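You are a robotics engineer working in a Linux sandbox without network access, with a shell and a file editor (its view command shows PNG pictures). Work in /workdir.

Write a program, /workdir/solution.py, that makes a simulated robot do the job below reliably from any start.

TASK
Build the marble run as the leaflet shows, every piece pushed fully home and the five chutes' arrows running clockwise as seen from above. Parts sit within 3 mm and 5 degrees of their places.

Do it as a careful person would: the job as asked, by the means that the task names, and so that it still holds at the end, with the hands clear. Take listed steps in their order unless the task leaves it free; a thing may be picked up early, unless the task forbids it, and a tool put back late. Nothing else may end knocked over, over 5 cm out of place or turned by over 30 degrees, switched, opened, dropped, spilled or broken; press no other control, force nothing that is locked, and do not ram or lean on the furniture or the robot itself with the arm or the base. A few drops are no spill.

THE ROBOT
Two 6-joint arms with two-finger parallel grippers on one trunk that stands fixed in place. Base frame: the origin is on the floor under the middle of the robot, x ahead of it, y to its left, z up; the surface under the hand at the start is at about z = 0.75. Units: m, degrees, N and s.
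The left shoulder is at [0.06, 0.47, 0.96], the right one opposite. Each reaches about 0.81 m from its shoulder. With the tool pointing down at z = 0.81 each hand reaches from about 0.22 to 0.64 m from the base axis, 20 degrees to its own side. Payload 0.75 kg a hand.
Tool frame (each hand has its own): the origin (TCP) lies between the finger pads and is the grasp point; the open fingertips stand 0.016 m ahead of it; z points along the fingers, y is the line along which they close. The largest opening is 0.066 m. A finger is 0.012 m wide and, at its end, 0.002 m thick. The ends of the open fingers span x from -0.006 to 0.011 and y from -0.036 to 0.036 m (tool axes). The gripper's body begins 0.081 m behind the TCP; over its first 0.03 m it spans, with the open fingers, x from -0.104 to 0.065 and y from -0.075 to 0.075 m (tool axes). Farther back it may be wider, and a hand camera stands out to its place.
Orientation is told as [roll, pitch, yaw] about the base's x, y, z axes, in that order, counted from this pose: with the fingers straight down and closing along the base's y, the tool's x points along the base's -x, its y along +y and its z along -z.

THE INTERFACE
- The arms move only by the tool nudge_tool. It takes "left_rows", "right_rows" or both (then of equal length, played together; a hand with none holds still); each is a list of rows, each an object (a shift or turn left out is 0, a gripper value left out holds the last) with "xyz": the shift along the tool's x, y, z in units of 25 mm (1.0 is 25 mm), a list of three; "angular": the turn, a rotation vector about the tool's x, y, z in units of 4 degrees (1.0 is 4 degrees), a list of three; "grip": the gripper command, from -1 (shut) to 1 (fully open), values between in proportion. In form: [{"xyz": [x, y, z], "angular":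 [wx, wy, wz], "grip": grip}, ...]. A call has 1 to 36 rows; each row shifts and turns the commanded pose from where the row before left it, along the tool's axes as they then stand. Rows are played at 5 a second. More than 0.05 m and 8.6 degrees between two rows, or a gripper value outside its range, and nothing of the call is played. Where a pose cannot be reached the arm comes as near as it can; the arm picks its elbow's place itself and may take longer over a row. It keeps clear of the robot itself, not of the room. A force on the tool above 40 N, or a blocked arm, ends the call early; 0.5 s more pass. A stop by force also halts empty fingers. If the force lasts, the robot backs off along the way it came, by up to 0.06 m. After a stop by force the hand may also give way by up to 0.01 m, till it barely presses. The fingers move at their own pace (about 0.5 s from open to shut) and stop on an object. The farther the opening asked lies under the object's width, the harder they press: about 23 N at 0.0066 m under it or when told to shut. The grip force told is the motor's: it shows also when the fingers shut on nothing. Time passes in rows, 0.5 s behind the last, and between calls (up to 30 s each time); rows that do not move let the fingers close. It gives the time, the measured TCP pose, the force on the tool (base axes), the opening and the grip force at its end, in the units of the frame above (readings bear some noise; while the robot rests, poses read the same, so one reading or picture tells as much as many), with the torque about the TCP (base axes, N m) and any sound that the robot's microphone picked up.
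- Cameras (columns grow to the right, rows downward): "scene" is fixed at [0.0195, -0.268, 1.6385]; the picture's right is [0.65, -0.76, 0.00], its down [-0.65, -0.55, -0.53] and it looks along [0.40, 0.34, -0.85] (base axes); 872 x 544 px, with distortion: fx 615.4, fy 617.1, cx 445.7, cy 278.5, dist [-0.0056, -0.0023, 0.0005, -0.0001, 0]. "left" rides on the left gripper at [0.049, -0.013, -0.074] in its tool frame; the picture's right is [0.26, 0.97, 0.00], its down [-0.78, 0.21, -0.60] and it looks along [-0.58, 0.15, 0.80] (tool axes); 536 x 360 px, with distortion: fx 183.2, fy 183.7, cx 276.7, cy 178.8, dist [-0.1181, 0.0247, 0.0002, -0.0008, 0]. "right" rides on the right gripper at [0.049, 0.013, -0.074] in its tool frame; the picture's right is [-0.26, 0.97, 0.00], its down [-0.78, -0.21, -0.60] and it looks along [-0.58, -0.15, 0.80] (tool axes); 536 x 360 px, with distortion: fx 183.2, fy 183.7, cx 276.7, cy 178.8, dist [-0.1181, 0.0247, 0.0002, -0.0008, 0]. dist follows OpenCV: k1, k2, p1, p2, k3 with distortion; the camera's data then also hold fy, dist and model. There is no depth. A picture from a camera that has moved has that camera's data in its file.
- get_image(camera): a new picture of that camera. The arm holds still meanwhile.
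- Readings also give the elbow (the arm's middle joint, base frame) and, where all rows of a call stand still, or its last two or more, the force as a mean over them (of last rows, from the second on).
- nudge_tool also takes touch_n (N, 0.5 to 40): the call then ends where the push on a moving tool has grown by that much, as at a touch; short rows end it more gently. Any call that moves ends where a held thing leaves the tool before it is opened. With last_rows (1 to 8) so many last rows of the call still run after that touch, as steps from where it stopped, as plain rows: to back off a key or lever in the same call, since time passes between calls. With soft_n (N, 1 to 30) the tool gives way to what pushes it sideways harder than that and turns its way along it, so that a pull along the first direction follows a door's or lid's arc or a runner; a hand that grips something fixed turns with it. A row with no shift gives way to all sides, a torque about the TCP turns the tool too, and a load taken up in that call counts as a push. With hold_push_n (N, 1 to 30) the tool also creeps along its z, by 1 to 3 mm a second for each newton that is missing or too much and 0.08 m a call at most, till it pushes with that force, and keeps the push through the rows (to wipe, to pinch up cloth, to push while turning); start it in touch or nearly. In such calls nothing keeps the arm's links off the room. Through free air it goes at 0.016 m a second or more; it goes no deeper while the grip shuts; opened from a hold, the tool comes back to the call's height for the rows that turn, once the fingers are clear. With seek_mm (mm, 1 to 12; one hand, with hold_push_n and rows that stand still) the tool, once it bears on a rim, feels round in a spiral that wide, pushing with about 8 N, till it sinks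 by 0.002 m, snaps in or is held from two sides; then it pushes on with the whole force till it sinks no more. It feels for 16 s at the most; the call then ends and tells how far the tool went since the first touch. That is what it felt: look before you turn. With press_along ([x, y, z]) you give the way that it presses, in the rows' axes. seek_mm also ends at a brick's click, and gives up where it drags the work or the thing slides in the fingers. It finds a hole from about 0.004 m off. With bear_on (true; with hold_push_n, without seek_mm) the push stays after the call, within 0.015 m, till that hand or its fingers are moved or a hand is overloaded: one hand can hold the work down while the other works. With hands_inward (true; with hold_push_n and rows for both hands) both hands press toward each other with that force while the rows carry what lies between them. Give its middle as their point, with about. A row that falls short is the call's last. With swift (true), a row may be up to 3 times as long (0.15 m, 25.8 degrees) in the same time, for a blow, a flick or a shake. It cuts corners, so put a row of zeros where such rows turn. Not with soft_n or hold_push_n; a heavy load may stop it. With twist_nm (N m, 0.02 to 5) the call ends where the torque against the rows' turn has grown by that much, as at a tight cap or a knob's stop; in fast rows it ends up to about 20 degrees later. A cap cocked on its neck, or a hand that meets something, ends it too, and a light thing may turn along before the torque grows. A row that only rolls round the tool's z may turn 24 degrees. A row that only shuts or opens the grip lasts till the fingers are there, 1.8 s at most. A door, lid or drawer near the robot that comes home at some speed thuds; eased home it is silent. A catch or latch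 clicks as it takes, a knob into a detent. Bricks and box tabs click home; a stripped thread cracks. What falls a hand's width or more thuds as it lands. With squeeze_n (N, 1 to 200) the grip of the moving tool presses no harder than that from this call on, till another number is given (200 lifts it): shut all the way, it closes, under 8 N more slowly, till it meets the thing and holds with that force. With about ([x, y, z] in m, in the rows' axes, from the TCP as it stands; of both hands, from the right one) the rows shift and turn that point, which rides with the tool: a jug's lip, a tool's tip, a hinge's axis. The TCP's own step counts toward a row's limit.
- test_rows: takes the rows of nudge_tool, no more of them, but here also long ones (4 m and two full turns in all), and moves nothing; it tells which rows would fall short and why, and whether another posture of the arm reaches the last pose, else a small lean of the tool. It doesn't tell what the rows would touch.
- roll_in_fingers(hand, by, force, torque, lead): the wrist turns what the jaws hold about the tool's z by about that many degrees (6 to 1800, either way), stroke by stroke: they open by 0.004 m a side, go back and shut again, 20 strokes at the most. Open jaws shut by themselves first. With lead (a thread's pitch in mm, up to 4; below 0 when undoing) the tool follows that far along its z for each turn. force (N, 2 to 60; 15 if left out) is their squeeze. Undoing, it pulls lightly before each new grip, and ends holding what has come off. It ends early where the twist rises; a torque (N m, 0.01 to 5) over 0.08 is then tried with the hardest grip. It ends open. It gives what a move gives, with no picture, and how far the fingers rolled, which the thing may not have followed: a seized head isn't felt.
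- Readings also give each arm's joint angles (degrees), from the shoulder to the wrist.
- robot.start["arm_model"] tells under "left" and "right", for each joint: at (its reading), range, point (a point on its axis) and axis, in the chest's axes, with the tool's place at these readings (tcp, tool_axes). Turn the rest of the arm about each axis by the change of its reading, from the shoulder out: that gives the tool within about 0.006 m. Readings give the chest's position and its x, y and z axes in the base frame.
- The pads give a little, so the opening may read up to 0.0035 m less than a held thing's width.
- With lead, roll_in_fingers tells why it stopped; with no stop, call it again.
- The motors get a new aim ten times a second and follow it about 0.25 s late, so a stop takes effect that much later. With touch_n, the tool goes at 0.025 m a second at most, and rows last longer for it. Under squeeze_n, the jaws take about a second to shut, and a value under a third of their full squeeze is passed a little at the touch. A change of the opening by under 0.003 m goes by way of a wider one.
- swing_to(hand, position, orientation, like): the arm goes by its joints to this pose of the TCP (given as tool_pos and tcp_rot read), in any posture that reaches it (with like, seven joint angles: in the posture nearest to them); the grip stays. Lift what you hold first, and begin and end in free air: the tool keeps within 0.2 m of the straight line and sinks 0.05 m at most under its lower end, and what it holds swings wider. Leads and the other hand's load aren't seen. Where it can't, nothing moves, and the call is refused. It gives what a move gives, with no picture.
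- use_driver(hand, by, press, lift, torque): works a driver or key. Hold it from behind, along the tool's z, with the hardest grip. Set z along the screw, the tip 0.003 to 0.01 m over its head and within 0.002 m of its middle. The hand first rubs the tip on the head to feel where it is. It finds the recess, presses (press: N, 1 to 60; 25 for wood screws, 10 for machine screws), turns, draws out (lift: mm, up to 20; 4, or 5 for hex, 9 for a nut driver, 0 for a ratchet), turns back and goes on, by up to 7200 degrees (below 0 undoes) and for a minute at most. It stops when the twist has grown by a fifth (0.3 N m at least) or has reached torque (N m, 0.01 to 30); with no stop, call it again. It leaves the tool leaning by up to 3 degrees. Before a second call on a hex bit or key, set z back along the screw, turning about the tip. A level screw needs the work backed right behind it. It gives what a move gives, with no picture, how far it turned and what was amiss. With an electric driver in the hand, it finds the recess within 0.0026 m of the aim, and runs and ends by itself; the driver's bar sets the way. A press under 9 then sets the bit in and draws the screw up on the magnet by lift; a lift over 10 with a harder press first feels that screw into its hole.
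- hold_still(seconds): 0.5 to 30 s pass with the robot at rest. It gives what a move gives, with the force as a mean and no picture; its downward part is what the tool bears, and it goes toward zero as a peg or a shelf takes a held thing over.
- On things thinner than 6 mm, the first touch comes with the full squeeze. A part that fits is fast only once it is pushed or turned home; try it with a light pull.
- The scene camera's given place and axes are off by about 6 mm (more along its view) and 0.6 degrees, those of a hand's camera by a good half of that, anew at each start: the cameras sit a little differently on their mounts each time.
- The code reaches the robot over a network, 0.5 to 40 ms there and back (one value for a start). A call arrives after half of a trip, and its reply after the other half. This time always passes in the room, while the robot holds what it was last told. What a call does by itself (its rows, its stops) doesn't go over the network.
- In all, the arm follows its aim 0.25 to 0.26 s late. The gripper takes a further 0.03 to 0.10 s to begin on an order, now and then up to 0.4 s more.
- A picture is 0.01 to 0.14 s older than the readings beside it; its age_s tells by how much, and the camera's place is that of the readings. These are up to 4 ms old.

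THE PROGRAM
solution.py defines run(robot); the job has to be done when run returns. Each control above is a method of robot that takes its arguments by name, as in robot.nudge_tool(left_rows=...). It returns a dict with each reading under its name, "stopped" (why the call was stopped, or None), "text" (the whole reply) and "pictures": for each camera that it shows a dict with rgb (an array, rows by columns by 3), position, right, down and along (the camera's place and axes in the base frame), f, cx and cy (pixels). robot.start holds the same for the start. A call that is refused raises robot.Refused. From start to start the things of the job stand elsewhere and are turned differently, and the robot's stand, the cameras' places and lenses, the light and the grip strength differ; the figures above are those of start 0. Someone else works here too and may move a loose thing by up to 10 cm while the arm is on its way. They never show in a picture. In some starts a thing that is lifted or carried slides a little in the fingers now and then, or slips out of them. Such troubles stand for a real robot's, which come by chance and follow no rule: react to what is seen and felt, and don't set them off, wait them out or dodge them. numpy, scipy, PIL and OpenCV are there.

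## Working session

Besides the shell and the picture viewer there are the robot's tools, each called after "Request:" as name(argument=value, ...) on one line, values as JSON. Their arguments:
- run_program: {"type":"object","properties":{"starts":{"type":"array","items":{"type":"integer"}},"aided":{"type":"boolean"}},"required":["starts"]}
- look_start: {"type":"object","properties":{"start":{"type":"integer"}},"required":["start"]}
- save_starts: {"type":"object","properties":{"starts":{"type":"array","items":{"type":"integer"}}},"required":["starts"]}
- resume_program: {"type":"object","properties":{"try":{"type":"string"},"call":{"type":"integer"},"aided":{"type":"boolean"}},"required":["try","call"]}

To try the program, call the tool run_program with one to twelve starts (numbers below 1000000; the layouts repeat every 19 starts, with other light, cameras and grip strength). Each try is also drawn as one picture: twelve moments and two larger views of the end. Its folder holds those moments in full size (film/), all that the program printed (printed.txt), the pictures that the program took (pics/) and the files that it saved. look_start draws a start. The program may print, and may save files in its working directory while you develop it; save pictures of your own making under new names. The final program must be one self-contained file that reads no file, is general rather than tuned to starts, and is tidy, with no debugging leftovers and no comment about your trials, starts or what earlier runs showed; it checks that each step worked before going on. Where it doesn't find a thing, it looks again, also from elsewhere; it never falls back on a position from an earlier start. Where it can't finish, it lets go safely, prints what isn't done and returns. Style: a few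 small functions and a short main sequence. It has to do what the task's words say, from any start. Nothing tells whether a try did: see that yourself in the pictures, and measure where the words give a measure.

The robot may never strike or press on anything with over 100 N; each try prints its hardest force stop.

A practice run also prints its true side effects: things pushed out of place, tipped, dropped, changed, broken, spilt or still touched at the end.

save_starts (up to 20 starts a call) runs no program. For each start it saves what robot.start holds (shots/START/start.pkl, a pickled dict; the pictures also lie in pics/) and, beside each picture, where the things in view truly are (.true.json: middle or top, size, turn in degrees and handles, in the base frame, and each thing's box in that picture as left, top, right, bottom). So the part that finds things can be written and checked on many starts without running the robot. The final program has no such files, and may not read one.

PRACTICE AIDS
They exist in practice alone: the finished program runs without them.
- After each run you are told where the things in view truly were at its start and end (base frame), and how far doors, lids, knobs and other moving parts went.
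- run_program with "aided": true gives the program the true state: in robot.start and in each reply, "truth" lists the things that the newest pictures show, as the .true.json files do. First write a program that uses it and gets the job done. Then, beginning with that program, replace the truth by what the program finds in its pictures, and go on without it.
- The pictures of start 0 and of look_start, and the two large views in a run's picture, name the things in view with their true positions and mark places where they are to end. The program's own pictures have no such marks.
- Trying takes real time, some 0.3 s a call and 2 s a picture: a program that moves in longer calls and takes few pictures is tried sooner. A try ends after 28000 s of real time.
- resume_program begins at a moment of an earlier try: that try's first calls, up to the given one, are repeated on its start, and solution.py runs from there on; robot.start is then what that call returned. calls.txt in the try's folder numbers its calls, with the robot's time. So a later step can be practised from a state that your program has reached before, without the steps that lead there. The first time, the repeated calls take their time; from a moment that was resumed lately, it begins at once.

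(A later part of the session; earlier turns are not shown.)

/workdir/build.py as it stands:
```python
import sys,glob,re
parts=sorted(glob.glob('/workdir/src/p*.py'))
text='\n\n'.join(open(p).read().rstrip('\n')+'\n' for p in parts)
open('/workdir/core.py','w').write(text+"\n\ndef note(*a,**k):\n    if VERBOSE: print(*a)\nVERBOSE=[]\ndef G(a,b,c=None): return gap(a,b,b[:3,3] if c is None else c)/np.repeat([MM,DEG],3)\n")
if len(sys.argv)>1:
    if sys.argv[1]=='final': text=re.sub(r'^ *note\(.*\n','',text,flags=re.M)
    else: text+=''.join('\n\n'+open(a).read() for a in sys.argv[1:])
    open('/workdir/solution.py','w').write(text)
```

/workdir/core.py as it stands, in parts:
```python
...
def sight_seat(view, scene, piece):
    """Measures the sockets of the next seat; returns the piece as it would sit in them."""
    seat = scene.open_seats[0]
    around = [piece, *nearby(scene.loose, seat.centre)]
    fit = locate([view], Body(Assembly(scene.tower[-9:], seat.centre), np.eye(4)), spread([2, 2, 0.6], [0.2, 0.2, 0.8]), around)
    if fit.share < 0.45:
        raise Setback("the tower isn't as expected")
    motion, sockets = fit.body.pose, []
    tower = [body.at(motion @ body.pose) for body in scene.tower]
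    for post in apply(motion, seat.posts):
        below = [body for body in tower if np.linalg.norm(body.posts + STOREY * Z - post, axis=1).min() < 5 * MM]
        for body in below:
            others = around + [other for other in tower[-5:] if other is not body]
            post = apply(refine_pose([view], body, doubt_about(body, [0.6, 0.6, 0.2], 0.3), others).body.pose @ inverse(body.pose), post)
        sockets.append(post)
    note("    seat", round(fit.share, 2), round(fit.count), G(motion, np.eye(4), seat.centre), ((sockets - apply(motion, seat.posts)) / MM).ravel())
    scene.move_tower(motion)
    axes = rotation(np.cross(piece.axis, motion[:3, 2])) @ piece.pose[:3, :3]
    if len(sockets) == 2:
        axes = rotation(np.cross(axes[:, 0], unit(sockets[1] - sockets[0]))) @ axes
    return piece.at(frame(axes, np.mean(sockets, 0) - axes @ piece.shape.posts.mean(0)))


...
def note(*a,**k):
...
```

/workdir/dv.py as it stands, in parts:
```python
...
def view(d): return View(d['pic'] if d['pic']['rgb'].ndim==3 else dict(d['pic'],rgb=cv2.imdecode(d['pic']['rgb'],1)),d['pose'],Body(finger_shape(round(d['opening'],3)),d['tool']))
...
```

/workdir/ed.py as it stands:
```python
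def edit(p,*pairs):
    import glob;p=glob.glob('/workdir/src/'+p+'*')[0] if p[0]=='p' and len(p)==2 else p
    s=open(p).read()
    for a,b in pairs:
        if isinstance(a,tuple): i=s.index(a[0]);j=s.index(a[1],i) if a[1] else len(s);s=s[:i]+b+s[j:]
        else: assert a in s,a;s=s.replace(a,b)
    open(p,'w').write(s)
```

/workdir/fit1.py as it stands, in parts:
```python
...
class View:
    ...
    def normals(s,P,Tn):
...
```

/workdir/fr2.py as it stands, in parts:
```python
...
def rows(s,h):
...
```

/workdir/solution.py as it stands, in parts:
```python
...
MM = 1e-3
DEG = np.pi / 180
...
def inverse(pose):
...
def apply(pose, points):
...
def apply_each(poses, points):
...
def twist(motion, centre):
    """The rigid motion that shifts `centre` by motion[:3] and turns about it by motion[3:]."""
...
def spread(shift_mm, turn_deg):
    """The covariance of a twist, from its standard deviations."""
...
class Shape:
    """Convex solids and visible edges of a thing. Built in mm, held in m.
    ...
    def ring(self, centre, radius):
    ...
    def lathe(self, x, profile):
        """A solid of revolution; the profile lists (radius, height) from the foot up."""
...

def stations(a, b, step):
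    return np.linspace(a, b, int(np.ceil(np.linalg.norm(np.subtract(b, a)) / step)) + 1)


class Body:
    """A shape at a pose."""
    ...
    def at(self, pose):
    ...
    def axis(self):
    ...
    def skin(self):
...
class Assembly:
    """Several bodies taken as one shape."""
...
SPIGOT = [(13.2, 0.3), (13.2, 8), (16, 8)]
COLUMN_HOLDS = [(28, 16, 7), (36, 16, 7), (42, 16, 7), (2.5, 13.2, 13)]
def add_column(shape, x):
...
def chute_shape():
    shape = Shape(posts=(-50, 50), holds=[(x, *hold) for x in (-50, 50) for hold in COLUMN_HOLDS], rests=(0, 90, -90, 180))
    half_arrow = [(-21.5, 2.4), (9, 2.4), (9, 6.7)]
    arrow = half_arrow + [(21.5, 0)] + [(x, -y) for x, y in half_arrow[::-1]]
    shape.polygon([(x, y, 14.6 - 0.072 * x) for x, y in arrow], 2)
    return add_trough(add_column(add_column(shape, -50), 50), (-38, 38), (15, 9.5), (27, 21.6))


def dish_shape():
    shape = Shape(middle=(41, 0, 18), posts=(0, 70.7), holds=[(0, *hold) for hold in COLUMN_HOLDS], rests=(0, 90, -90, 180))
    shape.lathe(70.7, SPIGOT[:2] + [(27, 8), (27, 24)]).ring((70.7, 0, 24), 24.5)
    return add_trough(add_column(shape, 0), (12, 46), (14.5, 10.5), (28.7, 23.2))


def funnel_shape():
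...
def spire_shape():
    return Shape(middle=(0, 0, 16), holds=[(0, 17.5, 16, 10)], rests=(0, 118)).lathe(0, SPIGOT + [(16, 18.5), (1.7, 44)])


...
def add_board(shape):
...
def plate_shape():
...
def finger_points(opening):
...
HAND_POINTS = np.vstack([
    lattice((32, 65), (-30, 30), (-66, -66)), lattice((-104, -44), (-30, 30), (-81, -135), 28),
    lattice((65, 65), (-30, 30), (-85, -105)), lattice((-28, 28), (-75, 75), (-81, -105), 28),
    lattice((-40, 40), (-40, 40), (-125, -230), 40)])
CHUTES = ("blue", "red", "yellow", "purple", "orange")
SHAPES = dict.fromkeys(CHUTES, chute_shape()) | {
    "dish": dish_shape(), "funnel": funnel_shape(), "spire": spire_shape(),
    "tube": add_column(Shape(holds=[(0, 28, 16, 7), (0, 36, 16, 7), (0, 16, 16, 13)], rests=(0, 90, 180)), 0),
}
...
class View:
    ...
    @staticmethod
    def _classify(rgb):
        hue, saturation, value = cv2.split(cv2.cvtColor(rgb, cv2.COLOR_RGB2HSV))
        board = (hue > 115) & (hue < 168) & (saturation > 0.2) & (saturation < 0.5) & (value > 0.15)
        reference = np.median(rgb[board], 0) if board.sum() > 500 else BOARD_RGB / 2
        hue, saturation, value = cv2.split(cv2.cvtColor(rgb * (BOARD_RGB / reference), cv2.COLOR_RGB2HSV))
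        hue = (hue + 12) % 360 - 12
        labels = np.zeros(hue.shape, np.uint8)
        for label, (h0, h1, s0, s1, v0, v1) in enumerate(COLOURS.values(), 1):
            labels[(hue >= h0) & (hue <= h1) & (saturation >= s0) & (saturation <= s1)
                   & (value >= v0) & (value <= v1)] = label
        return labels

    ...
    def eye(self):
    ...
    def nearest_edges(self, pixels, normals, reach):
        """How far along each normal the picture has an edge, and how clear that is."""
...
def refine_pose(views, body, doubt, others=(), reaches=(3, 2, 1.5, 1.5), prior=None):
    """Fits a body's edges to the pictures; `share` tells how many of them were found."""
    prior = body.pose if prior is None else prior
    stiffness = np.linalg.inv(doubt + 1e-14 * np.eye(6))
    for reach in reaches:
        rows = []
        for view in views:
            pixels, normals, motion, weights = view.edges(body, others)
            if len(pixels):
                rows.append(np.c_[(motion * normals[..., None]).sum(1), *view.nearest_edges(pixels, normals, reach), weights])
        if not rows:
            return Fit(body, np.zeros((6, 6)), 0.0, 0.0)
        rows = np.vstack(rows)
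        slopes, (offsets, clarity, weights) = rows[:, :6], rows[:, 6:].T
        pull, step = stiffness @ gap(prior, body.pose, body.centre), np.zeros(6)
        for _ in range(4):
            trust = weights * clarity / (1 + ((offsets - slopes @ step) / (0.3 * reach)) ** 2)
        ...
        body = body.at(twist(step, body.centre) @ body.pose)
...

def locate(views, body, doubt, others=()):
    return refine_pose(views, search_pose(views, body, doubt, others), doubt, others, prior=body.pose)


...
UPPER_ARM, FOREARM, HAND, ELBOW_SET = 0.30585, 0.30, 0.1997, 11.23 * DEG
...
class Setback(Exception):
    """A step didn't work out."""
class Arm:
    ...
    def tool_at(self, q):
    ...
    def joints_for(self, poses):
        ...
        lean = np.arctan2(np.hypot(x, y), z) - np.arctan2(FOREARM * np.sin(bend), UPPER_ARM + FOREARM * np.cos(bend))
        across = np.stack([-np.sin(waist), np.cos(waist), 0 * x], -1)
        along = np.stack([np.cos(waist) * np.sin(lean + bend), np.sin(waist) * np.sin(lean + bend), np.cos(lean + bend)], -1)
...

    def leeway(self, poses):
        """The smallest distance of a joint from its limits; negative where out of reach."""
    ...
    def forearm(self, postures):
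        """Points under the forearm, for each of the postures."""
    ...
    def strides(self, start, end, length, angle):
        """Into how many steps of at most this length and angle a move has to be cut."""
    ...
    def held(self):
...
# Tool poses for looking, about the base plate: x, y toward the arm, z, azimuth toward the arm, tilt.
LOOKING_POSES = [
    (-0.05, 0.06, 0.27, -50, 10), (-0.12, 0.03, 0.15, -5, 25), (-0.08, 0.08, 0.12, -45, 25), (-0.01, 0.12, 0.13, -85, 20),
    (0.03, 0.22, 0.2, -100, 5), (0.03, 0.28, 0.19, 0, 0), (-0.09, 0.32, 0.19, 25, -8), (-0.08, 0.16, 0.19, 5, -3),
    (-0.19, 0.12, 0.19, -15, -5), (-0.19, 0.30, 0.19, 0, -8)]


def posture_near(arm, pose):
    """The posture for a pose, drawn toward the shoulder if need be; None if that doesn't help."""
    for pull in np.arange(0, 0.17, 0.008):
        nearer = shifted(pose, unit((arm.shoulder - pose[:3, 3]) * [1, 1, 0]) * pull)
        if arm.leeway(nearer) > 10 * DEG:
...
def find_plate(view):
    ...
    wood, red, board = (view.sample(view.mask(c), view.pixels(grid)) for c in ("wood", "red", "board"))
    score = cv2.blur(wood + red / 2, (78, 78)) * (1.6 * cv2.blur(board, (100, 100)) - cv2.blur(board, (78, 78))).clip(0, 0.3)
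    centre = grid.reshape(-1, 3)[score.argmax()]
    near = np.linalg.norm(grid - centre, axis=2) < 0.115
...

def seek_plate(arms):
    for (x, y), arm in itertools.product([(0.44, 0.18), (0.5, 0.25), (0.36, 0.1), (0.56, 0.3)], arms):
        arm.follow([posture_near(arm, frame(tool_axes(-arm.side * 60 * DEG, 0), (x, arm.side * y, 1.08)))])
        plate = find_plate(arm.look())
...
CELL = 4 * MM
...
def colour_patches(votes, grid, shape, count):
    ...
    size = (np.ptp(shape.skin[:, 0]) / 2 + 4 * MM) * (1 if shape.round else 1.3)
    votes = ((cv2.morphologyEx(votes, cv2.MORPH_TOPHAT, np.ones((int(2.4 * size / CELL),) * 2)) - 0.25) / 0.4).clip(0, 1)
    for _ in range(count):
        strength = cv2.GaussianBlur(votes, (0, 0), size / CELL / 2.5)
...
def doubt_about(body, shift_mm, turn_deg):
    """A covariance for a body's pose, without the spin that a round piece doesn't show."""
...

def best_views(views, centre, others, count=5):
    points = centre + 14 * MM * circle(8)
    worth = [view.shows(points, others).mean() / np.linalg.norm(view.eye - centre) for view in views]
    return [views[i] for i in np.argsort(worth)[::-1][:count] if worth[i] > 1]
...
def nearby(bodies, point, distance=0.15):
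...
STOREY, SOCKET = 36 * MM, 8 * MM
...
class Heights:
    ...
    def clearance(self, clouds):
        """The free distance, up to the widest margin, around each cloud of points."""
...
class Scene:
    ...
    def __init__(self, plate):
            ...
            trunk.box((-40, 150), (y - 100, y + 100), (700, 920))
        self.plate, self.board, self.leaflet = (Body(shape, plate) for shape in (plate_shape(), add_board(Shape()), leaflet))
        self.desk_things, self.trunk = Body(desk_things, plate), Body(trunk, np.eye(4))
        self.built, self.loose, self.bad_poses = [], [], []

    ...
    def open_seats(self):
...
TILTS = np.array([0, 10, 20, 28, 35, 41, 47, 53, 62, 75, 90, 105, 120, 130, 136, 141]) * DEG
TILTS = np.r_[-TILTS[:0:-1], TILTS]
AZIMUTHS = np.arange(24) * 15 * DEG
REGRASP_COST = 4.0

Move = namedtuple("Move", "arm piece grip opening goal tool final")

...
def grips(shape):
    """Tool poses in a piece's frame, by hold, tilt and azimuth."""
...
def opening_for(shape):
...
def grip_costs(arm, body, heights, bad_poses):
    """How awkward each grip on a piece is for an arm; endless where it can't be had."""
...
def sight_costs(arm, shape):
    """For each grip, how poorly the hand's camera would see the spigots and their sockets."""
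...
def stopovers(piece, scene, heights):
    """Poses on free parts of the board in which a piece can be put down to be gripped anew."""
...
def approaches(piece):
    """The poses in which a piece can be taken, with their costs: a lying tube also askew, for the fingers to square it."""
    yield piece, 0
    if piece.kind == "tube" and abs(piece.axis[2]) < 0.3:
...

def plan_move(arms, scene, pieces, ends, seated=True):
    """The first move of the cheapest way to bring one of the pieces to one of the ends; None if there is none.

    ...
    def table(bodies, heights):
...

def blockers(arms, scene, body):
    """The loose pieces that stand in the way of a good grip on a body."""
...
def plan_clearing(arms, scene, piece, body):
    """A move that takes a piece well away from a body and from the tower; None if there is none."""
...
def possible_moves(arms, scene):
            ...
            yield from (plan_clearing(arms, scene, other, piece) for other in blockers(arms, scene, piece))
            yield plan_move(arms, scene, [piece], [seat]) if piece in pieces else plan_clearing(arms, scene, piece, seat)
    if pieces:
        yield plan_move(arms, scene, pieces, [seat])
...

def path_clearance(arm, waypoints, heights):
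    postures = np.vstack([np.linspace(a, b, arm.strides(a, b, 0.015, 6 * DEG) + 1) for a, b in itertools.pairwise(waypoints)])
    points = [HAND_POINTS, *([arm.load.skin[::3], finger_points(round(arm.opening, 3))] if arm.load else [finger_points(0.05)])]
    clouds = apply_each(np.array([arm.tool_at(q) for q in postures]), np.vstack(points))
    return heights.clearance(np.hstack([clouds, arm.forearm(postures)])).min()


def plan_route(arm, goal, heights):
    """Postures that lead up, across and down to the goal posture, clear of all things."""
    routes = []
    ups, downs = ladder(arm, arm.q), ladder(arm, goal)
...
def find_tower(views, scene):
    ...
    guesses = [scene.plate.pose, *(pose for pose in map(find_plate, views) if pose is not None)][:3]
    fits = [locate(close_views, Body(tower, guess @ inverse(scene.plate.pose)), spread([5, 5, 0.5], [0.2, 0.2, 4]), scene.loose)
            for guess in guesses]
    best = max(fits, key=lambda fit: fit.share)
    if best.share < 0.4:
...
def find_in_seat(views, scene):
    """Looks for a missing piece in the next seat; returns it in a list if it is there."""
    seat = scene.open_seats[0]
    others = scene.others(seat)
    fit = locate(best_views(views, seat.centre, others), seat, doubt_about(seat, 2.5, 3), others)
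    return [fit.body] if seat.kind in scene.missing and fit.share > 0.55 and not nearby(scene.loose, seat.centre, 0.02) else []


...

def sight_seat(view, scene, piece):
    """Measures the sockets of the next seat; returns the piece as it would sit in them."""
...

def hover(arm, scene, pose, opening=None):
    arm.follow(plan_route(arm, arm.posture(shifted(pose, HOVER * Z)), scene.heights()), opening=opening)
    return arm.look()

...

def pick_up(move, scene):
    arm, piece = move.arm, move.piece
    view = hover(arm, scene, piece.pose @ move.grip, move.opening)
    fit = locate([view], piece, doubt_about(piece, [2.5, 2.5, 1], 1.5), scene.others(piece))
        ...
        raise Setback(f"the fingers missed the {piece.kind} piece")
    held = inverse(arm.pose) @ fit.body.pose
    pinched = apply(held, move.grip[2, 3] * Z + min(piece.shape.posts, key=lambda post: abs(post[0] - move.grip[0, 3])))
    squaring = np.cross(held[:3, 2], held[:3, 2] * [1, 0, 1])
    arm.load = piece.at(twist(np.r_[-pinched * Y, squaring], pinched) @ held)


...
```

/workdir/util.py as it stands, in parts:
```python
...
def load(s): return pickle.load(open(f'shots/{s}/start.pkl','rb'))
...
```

```bash
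cd /workdir && cat > e1.py <<'E'
from ed import edit
edit('p2',
('''    shape = Shape(posts=(-50, 50), holds=[(x, *hold) for x in (-50, 50) for hold in COLUMN_HOLDS], rests=(0, 90, -90, 180))
''','''    holds = [(x, *hold) for x in (-50, 50) for hold in COLUMN_HOLDS]
    shape = Shape(posts=(-50, 50), holds=holds, rests=(0, 90, -90, 180))
'''),
('''    shape = Shape(middle=(41, 0, 18), posts=(0, 70.7), holds=[(0, *hold) for hold in COLUMN_HOLDS], rests=(0, 90, -90, 180))
''','''    holds = [(0, *hold) for hold in COLUMN_HOLDS]
    shape = Shape(middle=(41, 0, 18), posts=(0, 70.7), holds=holds, rests=(0, 90, -90, 180))
'''),
('''    return Shape(middle=(0, 0, 16), holds=[(0, 17.5, 16, 10)], rests=(0, 118)).lathe(0, SPIGOT + [(16, 18.5), (1.7, 44)])
''','''    shape = Shape(middle=(0, 0, 16), holds=[(0, 17.5, 16, 10)], rests=(0, 118))
    return shape.lathe(0, SPIGOT + [(16, 18.5), (1.7, 44)])


def tube_shape():
    return add_column(Shape(holds=[(0, 28, 16, 7), (0, 36, 16, 7), (0, 16, 16, 13)], rests=(0, 90, 180)), 0)
'''),
(('CHUTES = ("blue"',None),'''CHUTES = ("blue", "red", "yellow", "purple", "orange")
SHAPES = dict.fromkeys(CHUTES, chute_shape()) | {
    "dish": dish_shape(), "funnel": funnel_shape(), "spire": spire_shape(), "tube": tube_shape()}
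'''),
('''def stations(a, b, step):
''','''def stations(a, b, step):
    """Evenly spaced points from a to b, at most `step` apart."""
'''))
edit('p3',
('''                rows.append(np.c_[(motion * normals[..., None]).sum(1), *view.nearest_edges(pixels, normals, reach), weights])
''','''                offsets, clarity = view.nearest_edges(pixels, normals, reach)
                rows.append(np.c_[(motion * normals[..., None]).sum(1), offsets, clarity, weights])
'''),
('''def locate(views, body, doubt, others=()):
''','''def locate(views, body, doubt, others=()):
    """Measures the pose of a body that is roughly known; the others may hide parts of it."""
'''),
('''    def _classify(rgb):
''','''    def _classify(rgb):
        """Numbers each pixel by its colour, after a white balance on the green board."""
'''))
edit('p4',
(('        across = np.stack([-np.sin(waist)','    def leeway'),'''        slope = lean + bend
        across = np.stack([-np.sin(waist), np.cos(waist), 0 * x], -1)
        along = np.stack([np.cos(waist) * np.sin(slope), np.sin(waist) * np.sin(slope), np.cos(slope)], -1)
        hand = np.stack([np.cross(across, along), across, along], -2) @ poses[..., :3, :3]
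        wrist = (np.arctan2(hand[..., 1, 2], hand[..., 0, 2]), np.arccos(hand[..., 2, 2].clip(-1, 1)),
                 np.arctan2(hand[..., 2, 1], -hand[..., 2, 0]))
        return np.stack([waist, lean - ELBOW_SET, bend + ELBOW_SET, *wrist], -1) - self.errors[:6]

'''))
edit('p5',
(('LOOKING_POSES = [','\n\n\ndef posture_near'),'''LOOKING_POSES = [
    (-0.05, 0.06, 0.27, -50, 10), (-0.12, 0.03, 0.15, -5, 25), (-0.08, 0.08, 0.12, -45, 25),
    (-0.01, 0.12, 0.13, -85, 20), (0.03, 0.22, 0.2, -100, 5), (0.03, 0.28, 0.19, 0, 0), (-0.09, 0.32, 0.19, 25, -8),
    (-0.08, 0.16, 0.19, 5, -3), (-0.19, 0.12, 0.19, -15, -5), (-0.19, 0.30, 0.19, 0, -8)]'''),
('''    score = cv2.blur(wood + red / 2, (78, 78)) * (1.6 * cv2.blur(board, (100, 100)) - cv2.blur(board, (78, 78))).clip(0, 0.3)
''','''    board_around = 1.6 * cv2.blur(board, (100, 100)) - cv2.blur(board, (78, 78))
    score = cv2.blur(wood + red / 2, (78, 78)) * board_around.clip(0, 0.3)
'''),
('''def seek_plate(arms):
''','''def seek_plate(arms):
    """Looks for the base plate from one place after another."""
'''))
edit('p6',
('''    votes = ((cv2.morphologyEx(votes, cv2.MORPH_TOPHAT, np.ones((int(2.4 * size / CELL),) * 2)) - 0.25) / 0.4).clip(0, 1)
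''','''    peaks = cv2.morphologyEx(votes, cv2.MORPH_TOPHAT, np.ones((int(2.4 * size / CELL),) * 2))
    votes = ((peaks - 0.25) / 0.4).clip(0, 1)
'''),
('''def best_views(views, centre, others, count=5):
''','''def best_views(views, centre, others, count=5):
    """The views that show a spot most freely and from nearest by."""
'''))
edit('p7',
('''        self.plate, self.board, self.leaflet = (Body(shape, plate) for shape in (plate_shape(), add_board(Shape()), leaflet))
        self.desk_things, self.trunk = Body(desk_things, plate), Body(trunk, np.eye(4))
''','''        self.plate, self.board = Body(plate_shape(), plate), Body(add_board(Shape()), plate)
        self.leaflet, self.desk_things = Body(leaflet, plate), Body(desk_things, plate)
        self.trunk = Body(trunk, np.eye(4))
'''))
edit('p8',
('''    """The poses in which a piece can be taken, with their costs: a lying tube also askew, for the fingers to square it."""
''','''    """The poses in which a piece can be taken, with their costs.

    A lying tube can also be taken askew, since the closing fingers square it.
    """
'''),
(('def plan_move','def blockers'),'''def cost_table(arms, bodies, heights, bad_poses):
    """The costs of all grips, by body, arm, hold, tilt and azimuth."""
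    return np.array([[grip_costs(arm, body, heights, bad_poses) for arm in arms] for body in bodies])


def any_spin(shape, costs):
    """A round piece may be set down with whichever azimuth is cheapest."""
    return costs.min(-1, keepdims=True) + 0 * AZIMUTHS if shape.round else costs


def ways_onward(arms, scene, pieces, picking, ends, seated):
    """The places to set a piece down, and the table of what it costs to get it to an end by way of each.

    Stopovers are added only while no direct way is cheap enough.
    """
    shape, goals = ends[0].shape, list(ends)
    heights = scene.heights(without=pieces[0] if len(pieces) == 1 else None)
    seeing = seated * np.array([sight_costs(arm, shape) for arm in arms])
    onward = ending = cost_table(arms, ends, heights, scene.bad_poses) + seeing
    for regrasps in range(3):
        excess = (picking + any_spin(shape, onward.min(0))).min()
        if excess < (regrasps + 1.2) * REGRASP_COST + picking.min() + ending.min():
            break
        if not regrasps:
            goals += stopovers(min(pieces, key=lambda piece: piece.axis[2]), scene, heights)
            lying = [1 - goal.axis[2] for goal in goals]
            between = (cost_table(arms, goals, heights, scene.bad_poses).T + lying).T[len(ends):]
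        rest = (between + any_spin(shape, onward.min(0))).min((1, 2, 3, 4), keepdims=True)
        onward = np.vstack([ending, between + rest + REGRASP_COST])
    return goals, onward


def plan_move(arms, scene, pieces, ends, seated=True):
    """The first move of the cheapest way to bring one of the pieces to one of the ends; None if there is none."""
    starts = [(piece, taken, cost_table(arms, [taken], scene.heights(without=piece), scene.bad_poses) + cost)
              for piece in pieces for taken, cost in approaches(piece)]
    if not ends or all(np.isinf(costs.min()) for *_, costs in starts):
        return None
    shape, picking = ends[0].shape, np.vstack([costs for *_, costs in starts])
    goals, onward = ways_onward(arms, scene, pieces, picking, ends, seated)
    totals = picking + any_spin(shape, onward.min(0))
    if np.isinf(totals.min()):
        return None
    start, arm, hold, tilt, azimuth = np.unravel_index(totals.argmin(), totals.shape)
    (piece, taken, _), ring = starts[start], grips(shape)[hold, tilt]
    goal = any_spin(shape, onward)[:, arm, hold, tilt, azimuth].argmin()
    tool = goals[goal].pose @ ring[onward[goal, arm, hold, tilt].argmin() if shape.round else azimuth]
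    note("plan", piece.kind, arms[arm].name, "cost %.1f" % totals.min(), "pick %.1f" % picking[start, arm, hold, tilt, azimuth], "hold", hold, "tilt %.0f" % (TILTS[tilt] / DEG) + "s" * (taken is not piece), "az", azimuth * 15, "from", (piece.centre / MM).round(), "up %.1f" % piece.axis[2], *(["SEAT"] if goal == 0 and seated else ["to", (goals[goal].centre / MM).round(), "up %.1f" % goals[goal].axis[2]]))
    grip, opening = inverse(piece.pose) @ taken.pose @ ring[azimuth], opening_for(shape) if taken is piece else 60 * MM
    return Move(arms[arm], piece, grip, opening, tool @ inverse(ring[azimuth]), tool, seated and goal == 0)


def best_grip(arms, body, heights):
    """The cost of the best grip on a body, with its arm, its approach and its index."""
    tables = [(grip_costs(arm, taken, heights, []) + cost, arm, taken)
              for arm in arms for taken, cost in approaches(body)]
    costs, arm, taken = min(tables, key=lambda table: table[0].min())
    return costs.min(), arm, taken, costs.argmin()


'''.replace('excess','cheapest')),
('''            yield plan_move(arms, scene, [piece], [seat]) if piece in pieces else plan_clearing(arms, scene, piece, seat)
''','''            if piece in pieces:
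                yield plan_move(arms, scene, [piece], [seat])
            else:
                yield plan_clearing(arms, scene, piece, seat)
'''),
(('def path_clearance','def plan_route'),'''def path_clearance(arm, waypoints, heights):
    """How near the arm and what it holds come to things on the way through the postures."""
    postures = np.vstack([np.linspace(a, b, arm.strides(a, b, 0.015, 6 * DEG) + 1)
                          for a, b in itertools.pairwise(waypoints)])
    front = [arm.load.skin[::3], finger_points(round(arm.opening, 3))] if arm.load else [finger_points(0.05)]
    clouds = apply_each(np.array([arm.tool_at(q) for q in postures]), np.vstack([HAND_POINTS, *front]))
    return heights.clearance(np.hstack([clouds, arm.forearm(postures)])).min()


'''),
('''Move = namedtuple''','''# An arm takes a piece with a grip and an opening, and brings it to a goal; `tool` is the tool's pose there.
Move = namedtuple'''))
edit('p9',
('''    fits = [locate(close_views, Body(tower, guess @ inverse(scene.plate.pose)), spread([5, 5, 0.5], [0.2, 0.2, 4]), scene.loose)
            for guess in guesses]
''','''    doubt = spread([5, 5, 0.5], [0.2, 0.2, 4])
    fits = [locate(close_views, Body(tower, pose @ inverse(scene.plate.pose)), doubt, scene.loose) for pose in guesses]
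'''),
('''    seat = scene.open_seats[0]
    others = scene.others(seat)
''','''    seat = scene.open_seats[0]
    if seat.kind not in scene.missing or nearby(scene.loose, seat.centre, 20 * MM):
        return []
    others = scene.others(seat)
'''),
('''    return [fit.body] if seat.kind in scene.missing and fit.share > 0.55 and not nearby(scene.loose, seat.centre, 0.02) else []
''','''    return [fit.body] if fit.share > 0.55 else []
'''),
(('def sight_seat','    note("    seat"'),'''def sight_socket(view, tower, socket, around):
    """Corrects a socket's place by the piece that it belongs to."""
    for body in tower:
        if np.linalg.norm(body.posts + STOREY * Z - socket, axis=1).min() < 5 * MM:
            others = around + [other for other in tower[-5:] if other is not body]
            fit = refine_pose([view], body, doubt_about(body, [0.6, 0.6, 0.2], 0.3), others)
            return apply(fit.body.pose @ inverse(body.pose), socket)
    return socket


def sight_seat(view, scene, piece):
    """Measures the sockets of the next seat; returns the piece as it would sit in them."""
    seat = scene.open_seats[0]
    around, top = [piece, *nearby(scene.loose, seat.centre)], Assembly(scene.tower[-9:], seat.centre)
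    fit = locate([view], Body(top, np.eye(4)), spread([2, 2, 0.6], [0.2, 0.2, 0.8]), around)
    if fit.share < 0.45:
        raise Setback("the tower isn't as expected")
    motion = fit.body.pose
    tower = [body.at(motion @ body.pose) for body in scene.tower]
    sockets = [sight_socket(view, tower, socket, around) for socket in apply(motion, seat.posts)]
'''),
('''def hover(arm, scene, pose, opening=None):
''','''def hover(arm, scene, pose, opening=None):
    """Goes to a little above a pose, and looks from there."""
'''),
('''def pick_up(move, scene):
''','''def pick_up(move, scene):
    """Checks from above that the piece is still there, and grips it."""
'''),
('''    held = inverse(arm.pose) @ fit.body.pose
    pinched = apply(held, move.grip[2, 3] * Z + min(piece.shape.posts, key=lambda post: abs(post[0] - move.grip[0, 3])))
    squaring = np.cross(held[:3, 2], held[:3, 2] * [1, 0, 1])
    arm.load = piece.at(twist(np.r_[-pinched * Y, squaring], pinched) @ held)
''','''    arm.load = squared(piece.at(inverse(arm.pose) @ fit.body.pose), move.grip)
'''),
('''def pick_up(move, scene):
''','''def squared(load, grip):
    """A piece, in the tool's frame, as the closing fingers centre and straighten it."""
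    post = min(load.shape.posts, key=lambda post: abs(post[0] - grip[0, 3]))
    pinched = apply(load.pose, post + grip[2, 3] * Z)
    return load.at(twist(np.r_[-pinched * Y, np.cross(load.axis, load.axis * [1, 0, 1])], pinched) @ load.pose)


def pick_up(move, scene):
'''))
E
python e1.py && python build.py final && awk 'length>120{print FILENAME":"FNR": "length}' solution.py; python lint.py; grep -n "note\|G(" solution.py; python -c "import solution; print('ok')"; cat pl3.py | head -40
```

```text
unused def run
1623 lines 170 functions
ok
from dv import *
import glob,sys,time,core,os
from util import load
class R: start=load(0)
def setup(r,n=0):
    L=logs(r+'/log.pkl');d=[d for d in L if d['loose'] and d['n']>=n][0]
    arms=[Arm(R,h) for h in ('left','right')]
    for a in arms: a._set_errors([x for x in L if x['arm']==a.name][-1]['errors']);a.q=REST
    sc=Scene(d['board']);sc.trunk=sc.trunk.at(arms[0].foot);sc.loose=bodies(d['loose']);sc.built=SEATS[:len(d['tower'])-1]
    return arms,sc
def play(arms,sc,verbose=False):
    t=time.process_time();n=0;out=[];ok=True
    core.note=(lambda *a:print(*a)) if verbose else (lambda *a:out.append(a))
    while sc.open_seats and n<50:
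        seat=sc.open_seats[0];m=next_move(arms,sc);n+=1
        if m is None: print('NO PLAN',seat.kind,len(sc.tower),[(apply(inverse(sc.board.pose),p.centre)/MM,p.axis) for p in sc.loose if p.kind==seat.kind][:2]);ok=False;sc.fill_next_seat();sc.loose.remove([p for p in sc.loose if p.kind==seat.kind][0]);continue
        a=m.arm
        try:
            for o in arms:
                if o is not a and o.q is not REST: plan_route(o,REST,sc.heights());o.q=REST
            w=plan_route(a,a.posture(shifted(m.piece.pose@m.grip,HOVER*Z)),sc.heights())
            a.q=a.posture(m.piece.pose@m.grip);a.load=m.piece.at(inverse(m.tool)@m.goal);a.opening=.031
            w2=plan_route(a,a.posture(shifted(m.tool,HOVER*Z)),sc.heights(m.piece))
        except Setback as e: print('   ROUTE',e,seat.kind,len(sc.tower),a.load);ok=False
        a.q=a.posture(shifted(m.tool,HOVER*Z));a.load=None;sc.loose.remove(m.piece)
        if m.final: sc.fill_next_seat()
        else: sc.loose.append(m.piece.at(m.goal))
    print(' '.join(f"{a[1][:3]}{a[2][0].upper()}{a[3][5:]}/{a[7][5:]}{'' if a[-1]=='SEAT' else '>'}" for a in out if float(a[3][5:])>3),'moves',n,'cpu %.0f'%(time.process_time()-t),flush=True)
    return ok
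if __name__=='__main__':
    for r in sorted(glob.glob('runs/'+sys.argv[1])):
        print('==',r);play(*setup(r),len(sys.argv)>2)
```

```bash
cd /workdir && export OMP_NUM_THREADS=1 && python pl3.py '018_start40' > a1.txt 2>&1; mv src src_new && cp -r src_018 src && python build.py && python pl3.py '018_start40' > a2.txt 2>&1; rm -r src; mv src_new src; python build.py final; cat a1.txt a2.txt; sed -n 1,12p solution.py
```

```text
== runs/018_start40
tubL26.9/130s> yelL3.6/35 purL4.5/0> moves 21 cpu 19
== runs/018_start40
tubL26.9/130s> yelL3.6/35 purL4.5/0> moves 21 cpu 18
"""Builds the marble run of the leaflet with two arms.

Each arm first calibrates itself against the base plate and its board. The
pieces are then found with the hand cameras and, in the leaflet's order, picked
up, set over their sockets by sight, pushed home and checked.
"""
import contextlib
import functools
import itertools
from collections import Counter, namedtuple

import cv2
```

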